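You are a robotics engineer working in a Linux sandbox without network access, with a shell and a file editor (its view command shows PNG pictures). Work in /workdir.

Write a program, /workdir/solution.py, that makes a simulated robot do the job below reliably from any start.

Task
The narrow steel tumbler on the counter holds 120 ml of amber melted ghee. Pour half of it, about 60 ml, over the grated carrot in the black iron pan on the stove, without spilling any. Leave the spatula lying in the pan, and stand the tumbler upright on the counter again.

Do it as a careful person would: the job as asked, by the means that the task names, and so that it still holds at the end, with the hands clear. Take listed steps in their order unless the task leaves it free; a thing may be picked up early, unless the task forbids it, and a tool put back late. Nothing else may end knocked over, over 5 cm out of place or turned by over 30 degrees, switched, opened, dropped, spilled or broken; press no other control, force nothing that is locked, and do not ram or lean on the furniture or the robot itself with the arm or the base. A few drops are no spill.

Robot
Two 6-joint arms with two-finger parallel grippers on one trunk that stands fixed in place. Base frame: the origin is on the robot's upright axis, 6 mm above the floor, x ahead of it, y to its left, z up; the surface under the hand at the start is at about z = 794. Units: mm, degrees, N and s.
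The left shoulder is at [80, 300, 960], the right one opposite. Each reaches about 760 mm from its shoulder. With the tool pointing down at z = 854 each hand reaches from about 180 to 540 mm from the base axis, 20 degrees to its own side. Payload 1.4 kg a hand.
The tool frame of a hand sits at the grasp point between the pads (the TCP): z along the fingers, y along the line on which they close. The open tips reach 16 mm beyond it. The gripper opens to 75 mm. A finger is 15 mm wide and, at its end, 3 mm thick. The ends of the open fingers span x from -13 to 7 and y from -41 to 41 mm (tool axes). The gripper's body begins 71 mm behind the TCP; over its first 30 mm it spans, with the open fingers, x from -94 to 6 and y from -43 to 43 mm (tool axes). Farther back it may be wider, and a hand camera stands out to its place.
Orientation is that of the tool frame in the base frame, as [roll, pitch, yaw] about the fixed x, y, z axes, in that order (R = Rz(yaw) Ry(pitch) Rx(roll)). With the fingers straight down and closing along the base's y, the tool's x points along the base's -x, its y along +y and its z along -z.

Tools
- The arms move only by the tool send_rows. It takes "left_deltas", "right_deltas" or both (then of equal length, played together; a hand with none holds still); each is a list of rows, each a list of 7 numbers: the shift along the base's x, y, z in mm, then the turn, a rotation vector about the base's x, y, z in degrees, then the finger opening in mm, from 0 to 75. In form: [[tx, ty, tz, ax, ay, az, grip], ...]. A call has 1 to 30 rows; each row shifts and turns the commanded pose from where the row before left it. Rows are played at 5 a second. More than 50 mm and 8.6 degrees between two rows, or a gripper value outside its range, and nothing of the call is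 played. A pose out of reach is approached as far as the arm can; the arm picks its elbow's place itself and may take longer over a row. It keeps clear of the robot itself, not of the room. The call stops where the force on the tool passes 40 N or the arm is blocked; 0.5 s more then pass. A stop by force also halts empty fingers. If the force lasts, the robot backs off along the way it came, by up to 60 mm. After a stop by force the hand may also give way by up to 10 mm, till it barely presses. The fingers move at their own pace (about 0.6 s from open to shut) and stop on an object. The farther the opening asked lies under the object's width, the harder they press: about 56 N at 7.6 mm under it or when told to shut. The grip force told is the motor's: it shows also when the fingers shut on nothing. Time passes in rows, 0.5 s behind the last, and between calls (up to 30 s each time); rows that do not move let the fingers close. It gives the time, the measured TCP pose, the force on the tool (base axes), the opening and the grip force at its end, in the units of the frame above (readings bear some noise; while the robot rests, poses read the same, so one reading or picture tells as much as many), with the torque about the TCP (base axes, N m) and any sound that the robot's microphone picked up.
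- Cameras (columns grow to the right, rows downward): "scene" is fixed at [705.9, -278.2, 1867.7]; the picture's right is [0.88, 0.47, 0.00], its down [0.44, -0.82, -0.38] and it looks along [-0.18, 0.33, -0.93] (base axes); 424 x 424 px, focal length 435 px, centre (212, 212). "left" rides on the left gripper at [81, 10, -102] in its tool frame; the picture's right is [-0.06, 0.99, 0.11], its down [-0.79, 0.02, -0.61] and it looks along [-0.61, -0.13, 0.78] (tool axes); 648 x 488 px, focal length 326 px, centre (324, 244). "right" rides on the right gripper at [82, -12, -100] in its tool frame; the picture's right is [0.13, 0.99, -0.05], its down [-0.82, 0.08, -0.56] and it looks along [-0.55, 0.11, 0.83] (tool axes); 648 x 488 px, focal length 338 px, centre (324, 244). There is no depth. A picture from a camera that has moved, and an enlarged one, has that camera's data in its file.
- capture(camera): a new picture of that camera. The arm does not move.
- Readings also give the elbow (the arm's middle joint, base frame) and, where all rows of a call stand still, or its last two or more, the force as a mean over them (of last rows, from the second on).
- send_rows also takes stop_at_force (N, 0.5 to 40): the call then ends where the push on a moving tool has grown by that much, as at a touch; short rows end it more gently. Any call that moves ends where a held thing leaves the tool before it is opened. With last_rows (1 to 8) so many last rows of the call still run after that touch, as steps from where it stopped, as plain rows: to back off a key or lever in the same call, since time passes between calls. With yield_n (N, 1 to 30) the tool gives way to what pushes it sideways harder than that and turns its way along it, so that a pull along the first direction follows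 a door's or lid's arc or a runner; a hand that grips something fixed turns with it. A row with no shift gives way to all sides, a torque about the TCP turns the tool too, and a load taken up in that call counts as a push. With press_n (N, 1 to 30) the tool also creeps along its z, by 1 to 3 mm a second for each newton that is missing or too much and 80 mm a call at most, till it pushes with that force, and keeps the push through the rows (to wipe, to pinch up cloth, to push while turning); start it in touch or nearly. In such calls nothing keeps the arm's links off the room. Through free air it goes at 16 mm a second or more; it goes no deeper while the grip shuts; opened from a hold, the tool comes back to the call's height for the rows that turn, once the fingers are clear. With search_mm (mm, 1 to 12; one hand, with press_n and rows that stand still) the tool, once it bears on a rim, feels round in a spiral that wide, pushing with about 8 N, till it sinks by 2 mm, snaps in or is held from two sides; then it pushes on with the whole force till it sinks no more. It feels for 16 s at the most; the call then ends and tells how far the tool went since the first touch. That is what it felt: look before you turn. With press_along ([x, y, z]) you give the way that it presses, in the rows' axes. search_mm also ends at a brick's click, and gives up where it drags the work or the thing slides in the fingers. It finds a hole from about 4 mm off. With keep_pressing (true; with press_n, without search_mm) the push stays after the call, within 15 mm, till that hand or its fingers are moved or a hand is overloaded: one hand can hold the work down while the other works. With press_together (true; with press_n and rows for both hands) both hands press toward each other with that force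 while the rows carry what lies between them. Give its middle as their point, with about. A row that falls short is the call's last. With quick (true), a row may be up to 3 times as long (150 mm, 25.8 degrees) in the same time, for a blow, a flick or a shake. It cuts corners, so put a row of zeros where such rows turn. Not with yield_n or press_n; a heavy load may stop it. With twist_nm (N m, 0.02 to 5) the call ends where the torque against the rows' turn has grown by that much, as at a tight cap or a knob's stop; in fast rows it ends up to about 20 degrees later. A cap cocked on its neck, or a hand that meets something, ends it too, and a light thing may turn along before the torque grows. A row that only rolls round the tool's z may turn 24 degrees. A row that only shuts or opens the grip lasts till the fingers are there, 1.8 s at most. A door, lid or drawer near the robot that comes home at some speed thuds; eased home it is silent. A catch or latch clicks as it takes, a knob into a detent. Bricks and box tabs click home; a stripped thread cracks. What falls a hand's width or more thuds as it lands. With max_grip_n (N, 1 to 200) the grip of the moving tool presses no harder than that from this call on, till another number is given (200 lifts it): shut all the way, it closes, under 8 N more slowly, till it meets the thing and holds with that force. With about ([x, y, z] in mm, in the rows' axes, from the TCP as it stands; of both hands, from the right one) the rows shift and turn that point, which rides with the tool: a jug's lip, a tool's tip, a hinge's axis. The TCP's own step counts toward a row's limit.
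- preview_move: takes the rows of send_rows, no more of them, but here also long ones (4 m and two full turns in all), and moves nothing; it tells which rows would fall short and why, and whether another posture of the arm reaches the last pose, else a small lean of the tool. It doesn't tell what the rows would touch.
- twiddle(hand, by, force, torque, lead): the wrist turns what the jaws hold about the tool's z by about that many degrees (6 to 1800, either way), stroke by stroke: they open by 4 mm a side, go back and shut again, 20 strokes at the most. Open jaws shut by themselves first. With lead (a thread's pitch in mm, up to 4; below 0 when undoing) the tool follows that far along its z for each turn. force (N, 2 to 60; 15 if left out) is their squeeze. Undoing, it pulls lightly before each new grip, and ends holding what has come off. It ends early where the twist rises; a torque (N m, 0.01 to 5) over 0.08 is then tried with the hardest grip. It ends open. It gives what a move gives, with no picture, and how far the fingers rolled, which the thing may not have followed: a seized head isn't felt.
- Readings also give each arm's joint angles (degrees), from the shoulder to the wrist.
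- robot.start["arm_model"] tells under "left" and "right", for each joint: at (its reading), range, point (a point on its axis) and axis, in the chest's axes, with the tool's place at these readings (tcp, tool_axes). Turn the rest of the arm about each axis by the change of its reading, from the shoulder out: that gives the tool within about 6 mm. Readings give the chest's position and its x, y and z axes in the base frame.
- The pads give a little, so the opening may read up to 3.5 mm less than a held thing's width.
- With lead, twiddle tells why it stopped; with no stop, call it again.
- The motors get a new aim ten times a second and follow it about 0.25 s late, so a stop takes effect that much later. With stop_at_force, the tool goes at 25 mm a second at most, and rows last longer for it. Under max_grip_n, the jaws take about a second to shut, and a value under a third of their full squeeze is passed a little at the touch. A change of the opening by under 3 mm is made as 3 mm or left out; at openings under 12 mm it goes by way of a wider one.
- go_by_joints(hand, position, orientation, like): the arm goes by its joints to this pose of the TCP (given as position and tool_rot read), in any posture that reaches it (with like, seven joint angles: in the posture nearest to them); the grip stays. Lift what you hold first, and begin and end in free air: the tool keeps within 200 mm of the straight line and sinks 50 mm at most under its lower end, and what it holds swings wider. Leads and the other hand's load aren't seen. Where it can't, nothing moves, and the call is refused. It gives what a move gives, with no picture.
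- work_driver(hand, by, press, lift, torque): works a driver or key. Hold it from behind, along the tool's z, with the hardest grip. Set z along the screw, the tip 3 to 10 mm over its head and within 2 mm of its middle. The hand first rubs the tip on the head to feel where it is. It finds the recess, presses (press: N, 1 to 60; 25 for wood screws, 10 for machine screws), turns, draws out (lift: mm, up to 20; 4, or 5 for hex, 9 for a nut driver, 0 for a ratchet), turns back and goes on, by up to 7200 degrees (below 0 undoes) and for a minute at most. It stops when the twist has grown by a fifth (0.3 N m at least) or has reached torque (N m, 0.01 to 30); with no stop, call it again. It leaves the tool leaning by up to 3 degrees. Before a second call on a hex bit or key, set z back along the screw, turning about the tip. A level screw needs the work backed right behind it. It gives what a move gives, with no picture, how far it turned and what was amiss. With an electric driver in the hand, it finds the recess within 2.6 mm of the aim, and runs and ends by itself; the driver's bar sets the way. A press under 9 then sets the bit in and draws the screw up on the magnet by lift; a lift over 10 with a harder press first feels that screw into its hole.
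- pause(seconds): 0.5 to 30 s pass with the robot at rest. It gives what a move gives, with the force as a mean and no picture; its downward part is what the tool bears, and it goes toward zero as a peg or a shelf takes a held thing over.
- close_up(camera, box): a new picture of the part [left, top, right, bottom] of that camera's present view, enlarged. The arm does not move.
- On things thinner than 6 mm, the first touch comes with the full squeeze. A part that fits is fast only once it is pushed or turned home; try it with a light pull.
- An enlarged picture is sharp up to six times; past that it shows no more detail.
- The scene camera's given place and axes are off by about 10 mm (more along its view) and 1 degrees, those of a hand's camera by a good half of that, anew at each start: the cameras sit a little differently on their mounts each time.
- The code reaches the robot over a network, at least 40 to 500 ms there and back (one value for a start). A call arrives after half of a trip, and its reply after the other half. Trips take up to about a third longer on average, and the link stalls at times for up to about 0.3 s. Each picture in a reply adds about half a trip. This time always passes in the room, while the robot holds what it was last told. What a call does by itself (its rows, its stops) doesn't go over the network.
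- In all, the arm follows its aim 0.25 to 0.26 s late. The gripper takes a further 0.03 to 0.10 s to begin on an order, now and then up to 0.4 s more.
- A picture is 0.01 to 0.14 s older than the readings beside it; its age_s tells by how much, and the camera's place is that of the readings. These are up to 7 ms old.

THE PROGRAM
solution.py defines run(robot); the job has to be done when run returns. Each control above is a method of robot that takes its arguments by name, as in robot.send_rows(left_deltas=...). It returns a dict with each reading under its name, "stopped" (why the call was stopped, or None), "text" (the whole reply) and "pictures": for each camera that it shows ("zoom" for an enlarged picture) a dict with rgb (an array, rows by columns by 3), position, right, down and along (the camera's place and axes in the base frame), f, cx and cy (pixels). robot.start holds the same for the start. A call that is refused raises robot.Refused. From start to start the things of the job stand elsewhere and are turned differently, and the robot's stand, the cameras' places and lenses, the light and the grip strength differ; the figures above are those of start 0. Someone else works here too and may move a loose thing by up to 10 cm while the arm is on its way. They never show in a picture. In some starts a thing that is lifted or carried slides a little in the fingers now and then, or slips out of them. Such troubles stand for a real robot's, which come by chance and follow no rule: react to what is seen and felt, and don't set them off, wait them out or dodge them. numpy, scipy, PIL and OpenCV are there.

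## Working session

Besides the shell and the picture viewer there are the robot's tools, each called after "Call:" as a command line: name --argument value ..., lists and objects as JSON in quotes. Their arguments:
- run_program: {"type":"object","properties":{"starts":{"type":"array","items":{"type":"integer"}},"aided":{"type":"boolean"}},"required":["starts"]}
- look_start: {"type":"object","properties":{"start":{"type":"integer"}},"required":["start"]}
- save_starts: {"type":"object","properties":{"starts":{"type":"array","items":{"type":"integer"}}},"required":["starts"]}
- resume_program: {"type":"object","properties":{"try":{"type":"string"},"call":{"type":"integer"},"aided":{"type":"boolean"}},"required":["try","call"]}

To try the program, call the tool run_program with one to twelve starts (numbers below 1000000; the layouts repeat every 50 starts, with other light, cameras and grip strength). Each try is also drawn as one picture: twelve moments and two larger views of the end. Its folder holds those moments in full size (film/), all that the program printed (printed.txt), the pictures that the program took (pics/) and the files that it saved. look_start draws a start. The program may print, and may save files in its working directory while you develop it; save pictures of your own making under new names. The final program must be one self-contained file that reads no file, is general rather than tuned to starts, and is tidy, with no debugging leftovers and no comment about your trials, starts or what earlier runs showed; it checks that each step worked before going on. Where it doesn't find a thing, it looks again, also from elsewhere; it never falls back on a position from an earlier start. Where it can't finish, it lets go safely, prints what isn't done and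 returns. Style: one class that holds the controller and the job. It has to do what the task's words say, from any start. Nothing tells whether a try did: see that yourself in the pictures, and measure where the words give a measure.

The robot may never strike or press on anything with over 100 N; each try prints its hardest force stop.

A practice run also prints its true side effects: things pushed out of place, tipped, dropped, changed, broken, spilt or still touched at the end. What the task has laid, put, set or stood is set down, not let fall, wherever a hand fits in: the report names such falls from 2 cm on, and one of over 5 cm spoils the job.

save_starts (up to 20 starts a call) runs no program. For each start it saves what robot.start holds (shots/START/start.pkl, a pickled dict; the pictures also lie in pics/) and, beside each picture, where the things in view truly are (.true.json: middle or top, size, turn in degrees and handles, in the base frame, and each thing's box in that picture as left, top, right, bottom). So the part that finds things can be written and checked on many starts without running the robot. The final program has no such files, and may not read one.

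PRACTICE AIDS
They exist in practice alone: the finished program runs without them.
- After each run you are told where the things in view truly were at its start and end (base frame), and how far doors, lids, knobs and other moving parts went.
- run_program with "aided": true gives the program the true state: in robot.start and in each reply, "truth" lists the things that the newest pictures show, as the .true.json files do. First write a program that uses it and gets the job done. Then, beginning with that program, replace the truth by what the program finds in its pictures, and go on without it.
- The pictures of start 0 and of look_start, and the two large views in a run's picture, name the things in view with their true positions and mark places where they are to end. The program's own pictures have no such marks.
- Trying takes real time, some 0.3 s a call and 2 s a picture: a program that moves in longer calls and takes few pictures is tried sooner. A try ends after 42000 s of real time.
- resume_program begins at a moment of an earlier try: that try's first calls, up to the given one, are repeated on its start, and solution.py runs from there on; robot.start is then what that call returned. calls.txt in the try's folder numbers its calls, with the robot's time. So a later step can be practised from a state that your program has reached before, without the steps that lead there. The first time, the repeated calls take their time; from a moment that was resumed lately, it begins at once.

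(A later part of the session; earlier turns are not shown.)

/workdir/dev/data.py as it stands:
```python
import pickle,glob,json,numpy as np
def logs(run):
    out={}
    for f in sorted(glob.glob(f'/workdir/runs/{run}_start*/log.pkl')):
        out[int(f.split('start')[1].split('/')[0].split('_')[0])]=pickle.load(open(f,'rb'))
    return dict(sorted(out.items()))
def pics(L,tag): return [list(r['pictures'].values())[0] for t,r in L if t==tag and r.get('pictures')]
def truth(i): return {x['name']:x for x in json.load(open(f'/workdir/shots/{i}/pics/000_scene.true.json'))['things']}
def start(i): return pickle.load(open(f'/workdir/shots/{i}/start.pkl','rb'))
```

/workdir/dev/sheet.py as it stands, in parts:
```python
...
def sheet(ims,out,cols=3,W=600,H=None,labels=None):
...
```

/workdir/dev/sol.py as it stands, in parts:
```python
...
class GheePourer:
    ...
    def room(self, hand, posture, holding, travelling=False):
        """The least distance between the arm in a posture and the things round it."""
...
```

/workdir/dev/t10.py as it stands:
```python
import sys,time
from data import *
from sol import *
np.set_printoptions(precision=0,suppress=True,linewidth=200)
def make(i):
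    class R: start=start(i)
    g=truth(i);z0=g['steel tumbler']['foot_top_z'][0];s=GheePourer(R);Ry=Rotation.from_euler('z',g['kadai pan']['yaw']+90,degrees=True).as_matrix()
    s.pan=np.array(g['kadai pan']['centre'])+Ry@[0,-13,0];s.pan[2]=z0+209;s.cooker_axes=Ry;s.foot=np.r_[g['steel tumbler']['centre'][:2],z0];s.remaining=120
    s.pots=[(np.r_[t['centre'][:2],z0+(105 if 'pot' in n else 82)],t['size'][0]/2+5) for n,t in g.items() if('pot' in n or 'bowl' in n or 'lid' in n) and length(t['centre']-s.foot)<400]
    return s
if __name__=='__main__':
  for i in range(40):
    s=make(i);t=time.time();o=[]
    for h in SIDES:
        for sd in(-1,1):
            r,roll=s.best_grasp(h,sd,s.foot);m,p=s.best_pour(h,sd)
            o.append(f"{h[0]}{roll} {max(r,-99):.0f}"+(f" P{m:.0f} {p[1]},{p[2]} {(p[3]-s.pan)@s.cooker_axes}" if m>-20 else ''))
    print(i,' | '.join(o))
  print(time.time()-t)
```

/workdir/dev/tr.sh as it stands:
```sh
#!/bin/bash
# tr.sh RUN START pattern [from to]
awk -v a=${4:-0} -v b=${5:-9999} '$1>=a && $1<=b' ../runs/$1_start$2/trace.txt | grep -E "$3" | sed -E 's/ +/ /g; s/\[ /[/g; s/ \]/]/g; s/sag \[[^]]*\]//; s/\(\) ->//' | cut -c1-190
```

```bash
cd /workdir/dev; python sm.py 017 162 106 186; cp sol.py sol_v7.py; cp sol.py ../solution.py; cd ..; python - <<'E'
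import ast,re
s=open('solution.py').read();t=ast.parse(s)
names=[n.name for n in ast.walk(t) if isinstance(n,ast.FunctionDef)]+[n.id for b in t.body if isinstance(b,ast.Assign) for x in b.targets for n in ast.walk(x) if isinstance(n,ast.Name)]+[a.asname or a.name for b in t.body if isinstance(b,(ast.Import,ast.ImportFrom)) for a in b.names]
print('unused',[n for n in names if len(re.findall(r'\b%s\b'%n,s))<2])
E
grep -nE "truth|open\(|pickle|print\(|trial|debug" solution.py; wc solution.py
```

```text
162 : H23<-6,0,36|1,1>119 H27<-6,0,36|1,1>119 (left 115 sh 15,-20,-7) 122@27/26 P[15,-29,-8] m143 123@34/35 P[14,-27,-5] m143 119@41/43 P[18,-26,-5] m139 118@46/48 116@49/52 114@54/55 102@58/59 86@62/64 61@63/66 65@65/66 60@64/67 54@64/67 land -49,37 <-6,1,38> H66<-7,1,37|0,1>64 rooms [(11, 26), (16, 13), (24, 45)] 

106 : H24<-6,0,36|1,1>119 H28<-5,-0,36|1,1>119 (left 115 sh -4,-13,-1) 122@28/27 P[-4,-1,-13] m149 119@32/36 P[-5,-1,-11] m148 118@41/43 P[-3,-1,-12] m148 117@47/49 117@51/53 109@55/57 104@60/60 75@64/66 57@64/67 59@66/67 49@64/68 land -49,28 <-5,1,36> H64<-6,1,36|1,1>60 rooms [(21, 43), (26, 41), (27, 58)] 

186 : H25<-6,-0,34|1,-1>119 H28<-6,-1,34|1,-1>120 (right -115 sh -30,6,-6) 124@26/26 P[-16,-4,-5] m123 121@33/37 P[-17,-8,-2] m119 121@40/43 P[-20,-6,-1] m121 121@46/49 120@50/53 110@56/58 86@61/63 71@64/66 59@66/68 54@66/68 land -67,18 <-6,-0,34> H64<-6,-0,33|1,-1>58 rooms [(-5, 17), (-2, 15), (1, 13)] 

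unused ['__init__']
1029:                print(f"Trouble: {trouble}.")
1035:            print(f"Done: about {poured:.0f} of {self.full:.0f} ml are poured, and the tumbler stands.")
1037:            print(f"Not done: about {poured:.0f} ml are poured where {PORTION} ml were asked, and the "
 1042  6520 53252 solution.py
```

Call:
run_program --starts '[40,41,42,43,44,45,46,47,48,49]' --aided false

```text
start 40: the program ran to its end; ended at 177 s after 124 calls; force stops 0; side effects: none; picture: runs/018_start40/film.png
truly, at the start (base frame, mm): steel tumbler middle [304.0, -154.0, 847.0], turned -177.0 degrees; kadai pan middle [740.0, 48.0, 994.0], turned -88.0 degrees; teaspoon middle [503.0, -360.0, 805.0], turned 39.0 degrees; left burner knob middle [527.0, 452.0, 853.0], turned to 0.0 degrees (shut 0.0, open 180.0); steel sugar bowl middle [583.0, -469.0, 816.0], turned -88.0 degrees; right burner knob middle [545.0, 27.0, 853.0], turned to 0.0 degrees (shut 0.0, open 180.0); gas stove middle [717.0, 256.0, 846.0], turned -88.0 degrees; steel cashew bowl middle [563.0, -575.0, 816.0], turned -88.0 degrees; steel milk pot middle [732.0, -243.0, 849.0], turned -129.0 degrees; drip ring middle [723.0, 461.0, 891.0], turned -88.0 degrees; pan support middle [723.0, 461.0, 904.0], turned -88.0 degrees; burner head middle [723.0, 461.0, 904.0], turned -88.0 degrees; second kitchen drawers kitchen drawer middle [458.0, 216.0, 534.0], slid to 0.0 (shut 0.0, open 475.0); steel spatula middle [587.0, -30.0, 1018.0], turned 13.0 degrees; ghee canister lid middle [754.0, -472.0, 868.0], turned -88.0 degrees; ghee canister middle [754.0, -472.0, 835.0], turned -88.0 degrees
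truly, at the end (base frame, mm): steel tumbler middle [422.0, -132.0, 847.0], turned 139.0 degrees; kadai pan middle [740.0, 49.0, 994.0], turned -88.0 degrees; left burner knob middle [527.0, 452.0, 853.0], turned to 0.0 degrees (shut 0.0, open 180.0); teaspoon middle [503.0, -360.0, 805.0], turned 39.0 degrees; steel sugar bowl middle [583.0, -469.0, 816.0], turned -88.0 degrees; steel cashew bowl middle [563.0, -575.0, 816.0], turned -88.0 degrees; steel raisin bowl middle [547.0, -671.0, 816.0], turned -88.0 degrees; burner head middle [723.0, 461.0, 904.0], turned -88.0 degrees; pan support middle [723.0, 461.0, 904.0], turned -88.0 degrees; drip ring middle [723.0, 461.0, 891.0], turned -88.0 degrees
truly, parts that move: left burner knob turns from 0 (shut) to 180 (open) degrees: 0 at the start, 0 to 0 on the way, 0 at the end; right burner knob turns from 0 (shut) to 180 (open) degrees: 0 at the start, 0 to 0 on the way, 0 at the end; second kitchen drawers kitchen drawer slides from 0 (shut) to 475 (open) mm: 0 at the start, 0 to 0 on the way, 0 at the end
Done: about 61 of 119 ml are poured, and the tumbler stands.

start 41: the program ran to its end; ended at 192 s after 122 calls; force stops 0; side effects: none; picture: runs/018_start41/film.png
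truly, at the start (base frame, mm): steel tumbler middle [391.0, -34.0, 842.0], turned -180.0 degrees; kadai pan middle [740.0, 146.0, 989.0], turned -86.0 degrees; teaspoon middle [500.0, -271.0, 800.0], turned -42.0 degrees; steel sugar bowl middle [570.0, -419.0, 811.0], turned -134.0 degrees; right burner knob middle [546.0, 118.0, 848.0], turned to 0.0 degrees (shut 0.0, open 180.0); steel milk pot middle [651.0, -243.0, 844.0], turned -90.0 degrees; steel cashew bowl middle [527.0, -523.0, 811.0], turned -86.0 degrees; left burner knob middle [513.0, 543.0, 848.0], turned to 0.0 degrees (shut 0.0, open 180.0); gas stove middle [710.0, 353.0, 841.0], turned -86.0 degrees; ghee canister lid middle [714.0, -413.0, 863.0], turned -86.0 degrees; steel spatula middle [590.0, 63.0, 1013.0], turned 15.0 degrees; ghee canister middle [714.0, -413.0, 830.0], turned -86.0 degrees; steel raisin bowl middle [514.0, -619.0, 811.0], turned -86.0 degrees; cardamom canister lid middle [692.0, -515.0, 843.0], turned -86.0 degrees; cardamom canister middle [692.0, -515.0, 820.0], turned -86.0 degrees; pan support middle [741.0, 133.0, 901.0], turned -86.0 degrees
truly, at the end (base frame, mm): steel tumbler middle [352.0, -20.0, 842.0], turned -179.0 degrees; kadai pan middle [740.0, 146.0, 989.0], turned -86.0 degrees; left burner knob middle [513.0, 543.0, 848.0], turned to 0.0 degrees (shut 0.0, open 180.0); steel cashew bowl middle [527.0, -523.0, 811.0], turned -86.0 degrees; steel sugar bowl middle [570.0, -419.0, 811.0], turned -134.0 degrees; steel raisin bowl middle [514.0, -619.0, 811.0], turned -86.0 degrees; teaspoon middle [500.0, -271.0, 800.0], turned -42.0 degrees; cardamom canister lid middle [692.0, -515.0, 843.0], turned -86.0 degrees; ghee canister lid middle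 [714.0, -413.0, 863.0], turned -86.0 degrees; burner head middle [708.0, 558.0, 899.0], turned -86.0 degrees; pan support middle [708.0, 558.0, 899.0], turned -86.0 degrees; drip ring middle [708.0, 558.0, 886.0], turned -86.0 degrees; steel milk pot middle [651.0, -243.0, 844.0], turned -90.0 degrees; cardamom canister middle [692.0, -515.0, 820.0], turned -86.0 degrees; right burner knob middle [546.0, 118.0, 848.0], turned to 0.0 degrees (shut 0.0, open 180.0); gas stove middle [710.0, 353.0, 841.0], turned -86.0 degrees
truly, parts that move: right burner knob turns from 0 (shut) to 180 (open) degrees: 0 at the start, 0 to 0 on the way, 0 at the end; left burner knob turns from 0 (shut) to 180 (open) degrees: 0 at the start, 0 to 0 on the way, 0 at the end
Done: about 60 of 118 ml are poured, and the tumbler stands.

start 42: the program ran to its end; ended at 121 s after 83 calls; force stops 0; side effects: none; picture: runs/018_start42/film.png
truly, at the start (base frame, mm): steel tumbler middle [475.0, -41.0, 841.0], turned 150.0 degrees; kadai pan middle [778.0, 111.0, 987.0], turned -89.0 degrees; teaspoon middle [524.0, -247.0, 798.0], turned -9.0 degrees; steel cashew bowl middle [583.0, -462.0, 810.0], turned -89.0 degrees; steel sugar bowl middle [658.0, -334.0, 810.0], turned -40.0 degrees; right burner knob middle [582.0, 95.0, 846.0], turned to 0.0 degrees (shut 0.0, open 180.0); left burner knob middle [576.0, 521.0, 846.0], turned to 0.0 degrees (shut 0.0, open 180.0); steel raisin bowl middle [564.0, -557.0, 810.0], turned -89.0 degrees; steel milk pot middle [680.0, -174.0, 843.0], turned -140.0 degrees; gas stove middle [761.0, 319.0, 839.0], turned -89.0 degrees; steel spatula middle [622.0, 37.0, 1012.0], turned 12.0 degrees; cardamom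 canister lid middle [748.0, -465.0, 841.0], turned -89.0 degrees; cardamom canister middle [748.0, -465.0, 819.0], turned -89.0 degrees; ghee canister lid middle [802.0, -374.0, 861.0], turned -130.0 degrees; ghee canister middle [802.0, -374.0, 829.0], turned -130.0 degrees; pan support middle [778.0, 98.0, 899.0], turned -89.0 degrees
truly, at the end (base frame, mm): steel tumbler middle [477.0, -62.0, 841.0], turned 152.0 degrees; kadai pan middle [778.0, 111.0, 987.0], turned -89.0 degrees; left burner knob middle [576.0, 521.0, 846.0], turned to 0.0 degrees (shut 0.0, open 180.0); steel cashew bowl middle [583.0, -462.0, 810.0], turned -89.0 degrees; steel raisin bowl middle [564.0, -557.0, 810.0], turned -89.0 degrees; teaspoon middle [524.0, -247.0, 798.0], turned -9.0 degrees; steel sugar bowl middle [658.0, -334.0, 810.0], turned -40.0 degrees
truly, parts that move: right burner knob turns from 0 (shut) to 180 (open) degrees: 0 at the start, 0 to 0 on the way, 0 at the end; left burner knob turns from 0 (shut) to 180 (open) degrees: 0 at the start, 0 to 0 on the way, 0 at the end
Done: about 64 of 119 ml are poured, and the tumbler stands.

start 43: the program ran to its end; ended at 177 s after 136 calls; force stops 0; side effects: none; picture: runs/018_start43/film.png
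truly, at the start (base frame, mm): steel tumbler middle [359.0, -132.0, 841.0], turned -77.0 degrees; kadai pan middle [759.0, 178.0, 988.0], turned -84.0 degrees; teaspoon middle [428.0, -305.0, 799.0], turned -19.0 degrees; steel sugar bowl middle [577.0, -392.0, 810.0], turned -54.0 degrees; right burner knob middle [565.0, 146.0, 847.0], turned to 0.0 degrees (shut 0.0, open 180.0); steel cashew bowl middle [516.0, -499.0, 810.0], turned -84.0 degrees; steel milk pot middle [616.0, -161.0, 843.0], turned -71.0 degrees; left burner knob middle [523.0, 570.0, 847.0], turned to 0.0 degrees (shut 0.0, open 180.0); steel raisin bowl middle [505.0, -596.0, 810.0], turned -84.0 degrees; ghee canister lid middle [714.0, -390.0, 862.0], turned -103.0 degrees; ghee canister middle [714.0, -390.0, 830.0], turned -103.0 degrees; steel spatula middle [610.0, 92.0, 1012.0], turned 17.0 degrees; gas stove middle [724.0, 384.0, 840.0], turned -84.0 degrees; cardamom canister lid middle [680.0, -488.0, 842.0], turned -84.0 degrees; cardamom canister middle [680.0, -488.0, 820.0], turned -84.0 degrees; pan support middle [760.0, 165.0, 900.0], turned -84.0 degrees
truly, at the end (base frame, mm): steel tumbler middle [330.0, -36.0, 841.0], turned -66.0 degrees; kadai pan middle [759.0, 179.0, 988.0], turned -84.0 degrees; teaspoon middle [428.0, -305.0, 799.0], turned -19.0 degrees; left burner knob middle [523.0, 570.0, 847.0], turned to 0.0 degrees (shut 0.0, open 180.0); steel cashew bowl middle [516.0, -499.0, 810.0], turned -84.0 degrees; steel raisin bowl middle [505.0, -596.0, 810.0], turned -84.0 degrees; steel sugar bowl middle [577.0, -392.0, 810.0], turned -54.0 degrees; cardamom canister lid middle [680.0, -488.0, 842.0], turned -84.0 degrees; cardamom canister middle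 [680.0, -488.0, 820.0], turned -84.0 degrees; ghee canister lid middle [714.0, -390.0, 862.0], turned -103.0 degrees; right burner knob middle [565.0, 146.0, 847.0], turned to 0.0 degrees (shut 0.0, open 180.0)
truly, parts that move: right burner knob turns from 0 (shut) to 180 (open) degrees: 0 at the start, 0 to 0 on the way, 0 at the end; left burner knob turns from 0 (shut) to 180 (open) degrees: 0 at the start, 0 to 0 on the way, 0 at the end
Done: about 55 of 119 ml are poured, and the tumbler stands.

start 44: the program ran to its end; ended at 166 s after 127 calls; force stops 0; side effects: none; picture: runs/018_start44/film.png
truly, at the start (base frame, mm): steel tumbler middle [352.0, -96.0, 854.0], turned 10.0 degrees; kadai pan middle [745.0, 120.0, 1001.0], turned -90.0 degrees; teaspoon middle [349.0, -299.0, 812.0], turned -45.0 degrees; steel sugar bowl middle [420.0, -428.0, 823.0], turned -90.0 degrees; steel milk pot middle [556.0, -234.0, 856.0], turned -141.0 degrees; steel cashew bowl middle [396.0, -533.0, 823.0], turned -90.0 degrees; right burner knob middle [550.0, 105.0, 860.0], turned to 0.0 degrees (shut 0.0, open 180.0); ghee canister lid middle [636.0, -408.0, 875.0], turned -94.0 degrees; ghee canister middle [636.0, -408.0, 842.0], turned -94.0 degrees; left burner knob middle [547.0, 531.0, 860.0], turned to 0.0 degrees (shut 0.0, open 180.0); cardamom canister lid middle [561.0, -537.0, 855.0], turned -90.0 degrees; cardamom canister middle [561.0, -537.0, 832.0], turned -90.0 degrees; gas stove middle [730.0, 328.0, 853.0], turned -90.0 degrees; steel raisin bowl middle [377.0, -628.0, 823.0], turned -90.0 degrees; steel spatula middle [590.0, 47.0, 1025.0], turned 11.0 degrees; sugar canister middle [757.0, -340.0,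 865.0], turned -132.0 degrees
truly, at the end (base frame, mm): steel tumbler middle [338.0, -37.0, 854.0], turned 23.0 degrees; kadai pan middle [746.0, 120.0, 1001.0], turned -90.0 degrees; steel sugar bowl middle [420.0, -428.0, 823.0], turned -90.0 degrees; steel cashew bowl middle [396.0, -533.0, 823.0], turned -90.0 degrees; teaspoon middle [349.0, -299.0, 812.0], turned -45.0 degrees; steel raisin bowl middle [377.0, -628.0, 823.0], turned -90.0 degrees; left burner knob middle [547.0, 531.0, 860.0], turned to 0.0 degrees (shut 0.0, open 180.0); cardamom canister lid middle [561.0, -537.0, 855.0], turned -90.0 degrees; cardamom canister middle [561.0, -537.0, 832.0], turned -90.0 degrees; ghee canister lid middle [636.0, -408.0, 875.0], turned -94.0 degrees; steel milk pot middle [556.0, -234.0, 856.0], turned -141.0 degrees; steel serving bowl middle [527.0, -687.0, 837.0], turned -90.0 degrees; ghee canister middle [636.0, -408.0, 842.0], turned -94.0 degrees; right burner knob middle [550.0, 105.0, 860.0], turned to 0.0 degrees (shut 0.0, open 180.0)
truly, parts that move: right burner knob turns from 0 (shut) to 180 (open) degrees: 0 at the start, 0 to 0 on the way, 0 at the end; left burner knob turns from 0 (shut) to 180 (open) degrees: 0 at the start, 0 to 0 on the way, 0 at the end; dial turns from 0 (shut) to 355 (open) degrees: 0 at the start, 0 to 0 on the way, 0 at the end
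Done: about 61 of 118 ml are poured, and the tumbler stands.

start 45: the program ran to its end; ended at 226 s after 145 calls; force stops 0; side effects: none; picture: runs/018_start45/film.png
truly, at the start (base frame, mm): steel tumbler middle [354.0, 9.0, 856.0], turned 114.0 degrees; kadai pan middle [747.0, 298.0, 1003.0], turned -89.0 degrees; steel sugar bowl middle [451.0, -232.0, 825.0], turned -105.0 degrees; steel cashew bowl middle [480.0, -356.0, 825.0], turned -89.0 degrees; right burner knob middle [552.0, 282.0, 862.0], turned to 0.0 degrees (shut 0.0, open 180.0); steel raisin bowl middle [461.0, -451.0, 825.0], turned -89.0 degrees; teaspoon middle [525.0, -115.0, 814.0], turned -60.0 degrees; cardamom canister lid middle [645.0, -359.0, 857.0], turned -89.0 degrees; cardamom canister middle [645.0, -359.0, 834.0], turned -89.0 degrees; steel spatula middle [592.0, 224.0, 1027.0], turned 12.0 degrees; steel serving bowl middle [612.0, -509.0, 840.0], turned -89.0 degrees; ghee canister lid middle [698.0, -214.0, 877.0], turned -79.0 degrees; ghee canister middle [698.0, -214.0, 844.0], turned -79.0 degrees; pan support middle [747.0, 285.0, 915.0], turned -89.0 degrees; steel milk pot middle [656.0, -21.0, 858.0], turned -69.0 degrees; gas stove middle [730.0, 506.0, 855.0], turned -89.0 degrees
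truly, at the end (base frame, mm): steel tumbler middle [339.0, 88.0, 856.0], turned 117.0 degrees; kadai pan middle [748.0, 299.0, 1003.0], turned -89.0 degrees; steel raisin bowl middle [461.0, -451.0, 825.0], turned -89.0 degrees; steel cashew bowl middle [480.0, -356.0, 825.0], turned -89.0 degrees; steel sugar bowl middle [451.0, -232.0, 825.0], turned -105.0 degrees; right burner knob middle [552.0, 282.0, 862.0], turned to 0.0 degrees (shut 0.0, open 180.0); steel serving bowl middle [612.0, -509.0, 840.0], turned -89.0 degrees; steel spatula middle [593.0, 226.0, 1027.0], turned 11.0 degrees; cardamom canister lid middle [645.0, -359.0, 857.0], turned -89.0 degrees; cardamom canister middle [645.0, -359.0, 834.0], turned -89.0 degrees; serving spoon middle [549.0, -670.0, 817.0], turned 0.0 degrees; teaspoon middle [525.0, -115.0, 814.0], turned -60.0 degrees
truly, parts that move: right burner knob turns from 0 (shut) to 180 (open) degrees: 0 at the start, 0 to 0 on the way, 0 at the end
Done: about 60 of 119 ml are poured, and the tumbler stands.

start 46: the program ran to its end; ended at 145 s after 89 calls; force stops 0; side effects: none; picture: runs/018_start46/film.png
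truly, at the start (base frame, mm): steel tumbler middle [443.0, -52.0, 846.0], turned 117.0 degrees; kadai pan middle [772.0, 79.0, 992.0], turned -95.0 degrees; steel sugar bowl middle [511.0, -333.0, 815.0], turned -126.0 degrees; teaspoon middle [487.0, -207.0, 803.0], turned -46.0 degrees; steel cashew bowl middle [518.0, -450.0, 815.0], turned -95.0 degrees; steel raisin bowl middle [489.0, -543.0, 815.0], turned -95.0 degrees; ghee canister lid middle [672.0, -369.0, 866.0], turned -117.0 degrees; right burner knob middle [576.0, 84.0, 851.0], turned to 0.0 degrees (shut 0.0, open 180.0); ghee canister middle [672.0, -369.0, 834.0], turned -117.0 degrees; left burner knob middle [617.0, 508.0, 851.0], turned to 0.0 degrees (shut 0.0, open 180.0); cardamom canister lid middle [682.0, -471.0, 846.0], turned -95.0 degrees; cardamom canister middle [682.0, -471.0, 824.0], turned -95.0 degrees; steel milk pot middle [741.0, -194.0, 848.0], turned -135.0 degrees; gas stove middle [778.0, 287.0, 844.0], turned -95.0 degrees; steel spatula middle [610.0, 22.0, 1017.0], turned 6.0 degrees; steel serving bowl middle [633.0, -617.0, 829.0], turned -95.0 degrees
truly, at the end (base frame, mm): steel tumbler middle [448.0, -55.0, 846.0], turned 116.0 degrees; kadai pan middle [773.0, 79.0, 992.0], turned -96.0 degrees; steel raisin bowl middle [489.0, -543.0, 815.0], turned -95.0 degrees; steel cashew bowl middle [518.0, -450.0, 815.0], turned -95.0 degrees; steel sugar bowl middle [511.0, -333.0, 815.0], turned -126.0 degrees; left burner knob middle [617.0, 508.0, 851.0], turned to 0.0 degrees (shut 0.0, open 180.0); teaspoon middle [487.0, -207.0, 803.0], turned -46.0 degrees; ghee canister lid middle [672.0, -369.0, 866.0], turned -117.0 degrees; cardamom canister lid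 middle [682.0, -471.0, 846.0], turned -95.0 degrees; steel serving bowl middle [633.0, -617.0, 829.0], turned -95.0 degrees; ghee canister middle [672.0, -369.0, 834.0], turned -117.0 degrees; cardamom canister middle [682.0, -471.0, 824.0], turned -95.0 degrees
truly, parts that move: right burner knob turns from 0 (shut) to 180 (open) degrees: 0 at the start, 0 to 0 on the way, 0 at the end; left burner knob turns from 0 (shut) to 180 (open) degrees: 0 at the start, 0 to 0 on the way, 0 at the end
Done: about 57 of 120 ml are poured, and the tumbler stands.

start 47: the program ran to its end; ended at 193 s after 122 calls; force stops 0; side effects: none; picture: runs/018_start47/film.png
truly, at the start (base frame, mm): steel tumbler middle [309.0, -120.0, 848.0], turned 88.0 degrees; kadai pan middle [791.0, 128.0, 995.0], turned -95.0 degrees; teaspoon middle [450.0, -247.0, 806.0], turned -66.0 degrees; steel sugar bowl middle [489.0, -398.0, 817.0], turned -141.0 degrees; steel cashew bowl middle [422.0, -491.0, 817.0], turned -95.0 degrees; steel milk pot middle [636.0, -235.0, 850.0], turned -99.0 degrees; right burner knob middle [594.0, 133.0, 854.0], turned to 0.0 degrees (shut 0.0, open 180.0); ghee canister lid middle [655.0, -392.0, 869.0], turned -68.0 degrees; ghee canister middle [655.0, -392.0, 836.0], turned -68.0 degrees; cardamom canister lid middle [586.0, -511.0, 849.0], turned -95.0 degrees; steel raisin bowl middle [394.0, -584.0, 817.0], turned -95.0 degrees; cardamom canister middle [586.0, -511.0, 826.0], turned -95.0 degrees; left burner knob middle [633.0, 557.0, 854.0], turned to 0.0 degrees (shut 0.0, open 180.0); steel spatula middle [628.0, 71.0, 1019.0], turned 6.0 degrees; steel serving bowl middle [537.0, -657.0, 832.0],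 turned -95.0 degrees; sugar canister lid middle [788.0, -314.0, 914.0], turned -137.0 degrees
truly, at the end (base frame, mm): steel tumbler middle [319.0, -42.0, 848.0], turned 73.0 degrees; kadai pan middle [791.0, 129.0, 995.0], turned -95.0 degrees; steel cashew bowl middle [422.0, -491.0, 817.0], turned -95.0 degrees; steel raisin bowl middle [394.0, -584.0, 817.0], turned -95.0 degrees; steel sugar bowl middle [489.0, -398.0, 817.0], turned -141.0 degrees; teaspoon middle [450.0, -247.0, 806.0], turned -66.0 degrees; cardamom canister lid middle [586.0, -511.0, 849.0], turned -95.0 degrees; cardamom canister middle [586.0, -511.0, 826.0], turned -95.0 degrees; steel serving bowl middle [537.0, -657.0, 832.0], turned -95.0 degrees; left burner knob middle [633.0, 557.0, 854.0], turned to 0.0 degrees (shut 0.0, open 180.0); ghee canister lid middle [655.0, -392.0, 869.0], turned -68.0 degrees; ghee canister middle [655.0, -392.0, 836.0], turned -68.0 degrees; steel milk pot middle [636.0, -235.0, 850.0], turned -99.0 degrees
truly, parts that move: right burner knob turns from 0 (shut) to 180 (open) degrees: 0 at the start, 0 to 0 on the way, 0 at the end; left burner knob turns from 0 (shut) to 180 (open) degrees: 0 at the start, 0 to 0 on the way, 0 at the end
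Done: about 59 of 118 ml are poured, and the tumbler stands.

start 48: the program ran to its end; ended at 116 s after 92 calls; force stops 0; side effects: none; picture: runs/018_start48/film.png
truly, at the start (base frame, mm): steel tumbler middle [341.0, 6.0, 854.0], turned -106.0 degrees; kadai pan middle [729.0, 58.0, 1001.0], turned -89.0 degrees; teaspoon middle [568.0, -288.0, 812.0], turned -47.0 degrees; left burner knob middle [528.0, 468.0, 860.0], turned to 0.0 degrees (shut 0.0, open 180.0); steel sugar bowl middle [592.0, -419.0, 823.0], turned -103.0 degrees; steel cashew bowl middle [534.0, -535.0, 823.0], turned -89.0 degrees; right burner knob middle [534.0, 42.0, 860.0], turned to 0.0 degrees (shut 0.0, open 180.0); gas stove middle [712.0, 266.0, 853.0], turned -89.0 degrees; steel milk pot middle [707.0, -222.0, 856.0], turned -111.0 degrees; steel raisin bowl middle [516.0, -630.0, 823.0], turned -89.0 degrees; ghee canister lid middle [728.0, -438.0, 875.0], turned -89.0 degrees; ghee canister middle [728.0, -438.0, 842.0], turned -89.0 degrees; drip ring middle [723.0, 471.0, 898.0], turned -89.0 degrees; pan support middle [723.0, 471.0, 911.0], turned -89.0 degrees; steel spatula middle [574.0, -16.0, 1025.0], turned 12.0 degrees; cardamom canister lid middle [699.0, -538.0, 855.0], turned -89.0 degrees
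truly, at the end (base frame, mm): steel tumbler middle [342.0, 4.0, 854.0], turned -118.0 degrees; kadai pan middle [729.0, 58.0, 1001.0], turned -89.0 degrees; left burner knob middle [528.0, 468.0, 860.0], turned to 0.0 degrees (shut 0.0, open 180.0); steel cashew bowl middle [534.0, -535.0, 823.0], turned -89.0 degrees; steel sugar bowl middle [592.0, -419.0, 823.0], turned -103.0 degrees; steel raisin bowl middle [516.0, -630.0, 823.0], turned -89.0 degrees; teaspoon middle [568.0, -288.0, 812.0], turned -47.0 degrees; cardamom canister lid middle [699.0, -538.0, 855.0], turned -89.0 degrees; pan support middle [723.0, 471.0, 911.0], turned -89.0 degrees; ghee canister lid middle [728.0, -438.0, 875.0], turned -89.0 degrees; cardamom canister middle [699.0, -538.0, 832.0], turned -89.0 degrees
truly, parts that move: left burner knob turns from 0 (shut) to 180 (open) degrees: 0 at the start, 0 to 0 on the way, 0 at the end; right burner knob turns from 0 (shut) to 180 (open) degrees: 0 at the start, 0 to 0 on the way, 0 at the end
Done: about 56 of 120 ml are poured, and the tumbler stands.

start 49: the program ran to its end; ended at 111 s after 77 calls; force stops 0; side effects: none; picture: runs/018_start49/film.png
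truly, at the start (base frame, mm): steel tumbler middle [300.0, -180.0, 842.0], turned 107.0 degrees; kadai pan middle [769.0, -65.0, 988.0], turned -89.0 degrees; left burner knob middle [566.0, 344.0, 847.0], turned to 0.0 degrees (shut 0.0, open 180.0); teaspoon middle [408.0, -495.0, 799.0], turned 25.0 degrees; steel milk pot middle [645.0, -432.0, 844.0], turned -65.0 degrees; right burner knob middle [573.0, -82.0, 847.0], turned to 0.0 degrees (shut 0.0, open 180.0); steel sugar bowl middle [494.0, -573.0, 811.0], turned -48.0 degrees; steel spatula middle [613.0, -139.0, 1013.0], turned 12.0 degrees; dish cloth middle [381.0, 652.0, 793.0], its own corners [[224.0, 808.0, 793.0], [226.0, 505.0, 794.0], [530.0, 502.0, 793.0], [527.0, 805.0, 795.0]], 100% lying open; drip ring middle [762.0, 347.0, 886.0], turned -89.0 degrees; pan support middle [762.0, 347.0, 899.0], turned -89.0 degrees; burner head middle [762.0, 347.0, 899.0], turned -89.0 degrees; gas stove middle [751.0, 143.0, 840.0], turned -89.0 degrees; ghee canister lid middle [631.0, -623.0, 862.0], turned -89.0 degrees; ghee canister middle [631.0, -623.0, 830.0], turned -89.0 degrees; steel cashew bowl middle [437.0, -721.0, 811.0], turned -89.0 degrees
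truly, at the end (base frame, mm): steel tumbler middle [322.0, -177.0, 842.0], turned 107.0 degrees; kadai pan middle [769.0, -65.0, 988.0], turned -89.0 degrees; teaspoon middle [408.0, -495.0, 799.0], turned 25.0 degrees; steel sugar bowl middle [494.0, -573.0, 811.0], turned -48.0 degrees; dish cloth middle [381.0, 652.0, 793.0], its own corners [[224.0, 808.0, 793.0], [226.0, 505.0, 794.0], [530.0, 502.0, 793.0], [527.0, 805.0, 795.0]], 100% lying open; left burner knob middle [566.0, 344.0, 847.0], turned to 0.0 degrees (shut 0.0, open 180.0); steel cashew bowl middle [437.0, -721.0, 811.0], turned -89.0 degrees; steel milk pot middle [645.0, -432.0, 844.0], turned -65.0 degrees; ghee canister lid middle [631.0, -623.0, 862.0], turned -89.0 degrees; ghee canister middle [631.0, -623.0, 830.0], turned -89.0 degrees; cardamom canister lid middle [603.0, -723.0, 842.0], turned -89.0 degrees; steel raisin bowl middle [419.0, -816.0, 811.0], turned -89.0 degrees; steel spatula middle [614.0, -138.0, 1012.0], turned 11.0 degrees
truly, parts that move: left burner knob turns from 0 (shut) to 180 (open) degrees: 0 at the start, 0 to 0 on the way, 0 at the end; right burner knob turns from 0 (shut) to 180 (open) degrees: 0 at the start, 0 to 0 on the way, 0 at the end
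Done: about 58 of 119 ml are poured, and the tumbler stands.
```

```bash
cd /workdir; cmp solution.py dev/sol.py && echo same; ls runs/018_start40 runs/018_start40/film; ls runs/018_start40/pics | tr '\n' ' ' | cut -c1-1500; echo; sed -n '1,6p;84,104p' runs/018_start40/calls.txt | cut -c1-110; cat dev/sheet.py; cd dev; ./tr.sh 017 186 'move|survey|see_standing' 7 22 | cut -c1-170
```

```text
same
runs/018_start40:
calls.txt
film
film.png
pics
printed.txt
solution.py

runs/018_start40/film:
00_0s.png
01_13s.png
02_25s.png
03_41s.png
04_60s.png
05_68s.png
06_85s.png
07_98s.png
08_120s.png
09_146s.png
10_163s.png
11_177s.png
000_left.json 000_left.png 000_right.json 000_right.png 000_scene.json 000_scene.png 006_scene.json 006_scene.png 007_zoom.json 007_zoom.png 008_zoom.json 008_zoom.png 013_zoom.json 013_zoom.png 014_right.json 014_right.png 017_right.json 017_right.png 019_right.json 019_right.png 021_right.json 021_right.png 024_right.json 024_right.png 027_right.json 027_right.png 031_right.json 031_right.png 036_right.json 036_right.png 049_right.json 049_right.png 057_scene.json 057_scene.png 058_zoom.json 058_zoom.png 059_zoom.json 059_zoom.png 064_zoom.json 064_zoom.png 065_left.json 065_left.png 068_left.json 068_left.png 070_left.json 070_left.png 073_left.json 073_left.png 075_left.json 075_left.png 079_left.json 079_left.png 083_left.json 083_left.png 090_left.json 090_left.png 094_left.json 094_left.png 099_left.json 099_left.png 101_left.json 101_left.png 103_left.json 103_left.png 106_left.json 106_left.png 108_left.json 108_left.png 110_left.json 110_left.png 113_left.json 113_left.png 115_left.json 115_left.png 117_left.json 117_left.png 127_left.json 127_left.png 140_left.json 140_left.png 147_scene.json 147_scene.png 148_zoom.json 148_zoom.png 149_zoom.json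 149_zoom.png 

1 1.2 s send_rows
2 3.7 s send_rows
3 5.0 s send_rows
4 7.4 s send_rows
5 7.6 s capture
6 7.8 s close_up
84 117.4 s send_rows
85 117.6 s capture
86 120.3 s send_rows
87 120.5 s capture
88 123.1 s send_rows
89 123.2 s capture
90 126.2 s send_rows
91 126.3 s capture
92 128.6 s send_rows
93 128.8 s capture
94 130.3 s send_rows
95 130.4 s capture
96 132.2 s pause
97 132.3 s capture
98 135.6 s send_rows
99 137.4 s send_rows
100 140.1 s pause
101 142.1 s send_rows
102 146.1 s send_rows
103 149.1 s send_rows
104 152.1 s send_rows
import sys,numpy as np,cv2,glob,os
from PIL import Image
def sheet(ims,out,cols=3,W=600,H=None,labels=None):
    H=H or int(W*0.76); T=[]
    for k,im in enumerate(ims):
        im=np.ascontiguousarray(im[...,:3] if im.ndim==3 else np.dstack([im]*3)).astype(np.uint8)
        s=min(W/im.shape[1],H/im.shape[0]); r=cv2.resize(im,None,fx=s,fy=s,interpolation=cv2.INTER_AREA if s<1 else cv2.INTER_CUBIC)[:H,:W]
        t=np.zeros((H,W,3),np.uint8); t[:r.shape[0],:r.shape[1]]=r
        if labels: cv2.putText(t,str(labels[k]),(4,16),0,0.5,(255,255,0),1,cv2.LINE_AA)
        T.append(t)
    while len(T)%cols: T.append(T[0]*0)
    Image.fromarray(np.vstack([np.hstack(T[k:k+cols]) for k in range(0,len(T),cols)])).save(out)
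if __name__=='__main__':
    cols=int(sys.argv[1]);W=int(sys.argv[2]);fs=sys.argv[3:]
    sheet([np.array(Image.open(f).convert('RGB')) for f in fs],'/workdir/dev/s.png',cols,W,labels=[f.replace('runs/','').replace('pics/','') for f in fs])
7 t8 survey pan [782.1 -41.9 1026.1] foot [394. 10.6 809.8] pots ()
8 t14 move(right [41.6 254.3 1090. 67.4 -24.4 -67.2] 35) -> err [-1.4 -0.7 3.5]  room 85
9 t16 move(right [68.7 324.3 1096.5 70.8 -35.9 -98.1] 35) -> err [-0.5 -1.7 -1.6]  room 66
10 t18 move(right [71.9 326.2 1057.2 72.6 -42.2 -115.] 35) -> err [0.9 1.6 3.7]  room 46
12 t18 see_standing(55) -> ([-15.4 -9.4 86.] u[-2.9 3.1 57.1]) stand [365.7 27.3 806.2] shift [0. 0. 0.] lean [-2.3 -2.9 -2.3] gap 74.9
13 t21 move(right [72. 334.3 991.2 68.7 -44.1 -115.]) -> err [-1.3 0.2 0.5]  room 1
14 t21 see_standing(15) -> ([21.5 4.3 39.5] u[-0.1 -0.1 57.3]) stand [363.2 23.2 805.5] shift [0. 0. 0.] lean [-2.2 -2.8 -2.2] gap 74.9
15 t23 move(right [72.1 329.7 991.1 68.8 -44. -115.]) -> err [0.3 1.4 -1.8]  room -2
16 t23 see_standing(15) -> ([23.8 1.5 37.9] u[0.1 0.3 57.3]) stand [363.2 23. 805.8] shift [0. 0. 0.] lean [-2.2 -2.8 -2.3] gap 74.9
17 t25 move(right [68.4 350.7 965.6 68.7 -44. -115.]) -> err [-3.7 -2.1 -2.6]  room -5
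18 t25 see_standing(15) -> ([28. 1.9 4.6] u[0.3 0.5 57.3]) stand [364.9 18.7 804.9] shift [0. 0. 0.] lean [-2.1 -2.5 -2.2] gap 74.9
19 t27 move(right [67.8 349.3 965.6 69. -43.8 -115.]) -> err [0.3 -0.8 0.3]  room 2
20 t27 see_standing(15) -> ([22.4 -0.8 1.8] u[0.5 0.1 57.3]) stand [365.2 19.1 805.] shift [0. 0. 0.] lean [-2.2 -2.4 -2.3] gap 74.9
21 t29 move(right [64.7 366. 946. 68.9 -43.6 -115.]) -> err [0.3 -0.5 2.4]  room 26
22 t29 see_standing(15) -> ([18.9 1.4 -27.1] u[0.8 -0.3 57.3]) stand [364.4 17.1 803.7] shift [0. 0. 0.] lean [-2.1 -1.8 -2.1] gap 74.9
```

```bash
cd /workdir/dev; python - <<'E'
from t10 import *
from sheet import sheet
from PIL import Image
import glob,json
s=make(36);s.pan=np.array([782.1,-41.9,1026.1]);s.foot=np.array([394,10.6,809.8]);s.pots=[]
P=np.array([[71.9,326.2,1057.2,72.6,-42.2,-115],[72,334.3,991.2,68.7,-44.1,-115],[72.1,329.7,991.1,68.8,-44,-115],[68.4,350.7,965.6,68.7,-44,-115],[64.7,366,946,68.9,-43.6,-115]])
for sh in ([0,0,0],[-30,6,-6]):
    s.shift=np.array(sh,float);print(sh,s.room('right',P,False))
for name,starts in (('v1.png',range(40,45)),('v2.png',range(45,50))):
  rows=[[],[],[]];lab=[[],[],[]]
  for i in starts:
    d=f'/workdir/runs/018_start{i}/pics/';fs=sorted(glob.glob(d+'*.png'))
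    hand=[f for f in fs if f.endswith(('left.png','right.png'))];zoom=[f for f in fs if 'zoom' in f]
    for r,f in enumerate((hand[-6],hand[-1],[f for f in fs if 'scene' in f][-1])):
        rows[r].append(np.array(Image.open(f).convert('RGB')));lab[r].append(f'{i} '+f.split('/')[-1])
  sheet(sum(rows,[]),name,5,400,340,sum(lab,[]))
E
```

```text
[0, 0, 0] [43.  1. -0. -0. 24.]
[-30, 6, -6] [43.  1. -0. -0. 24.]
```

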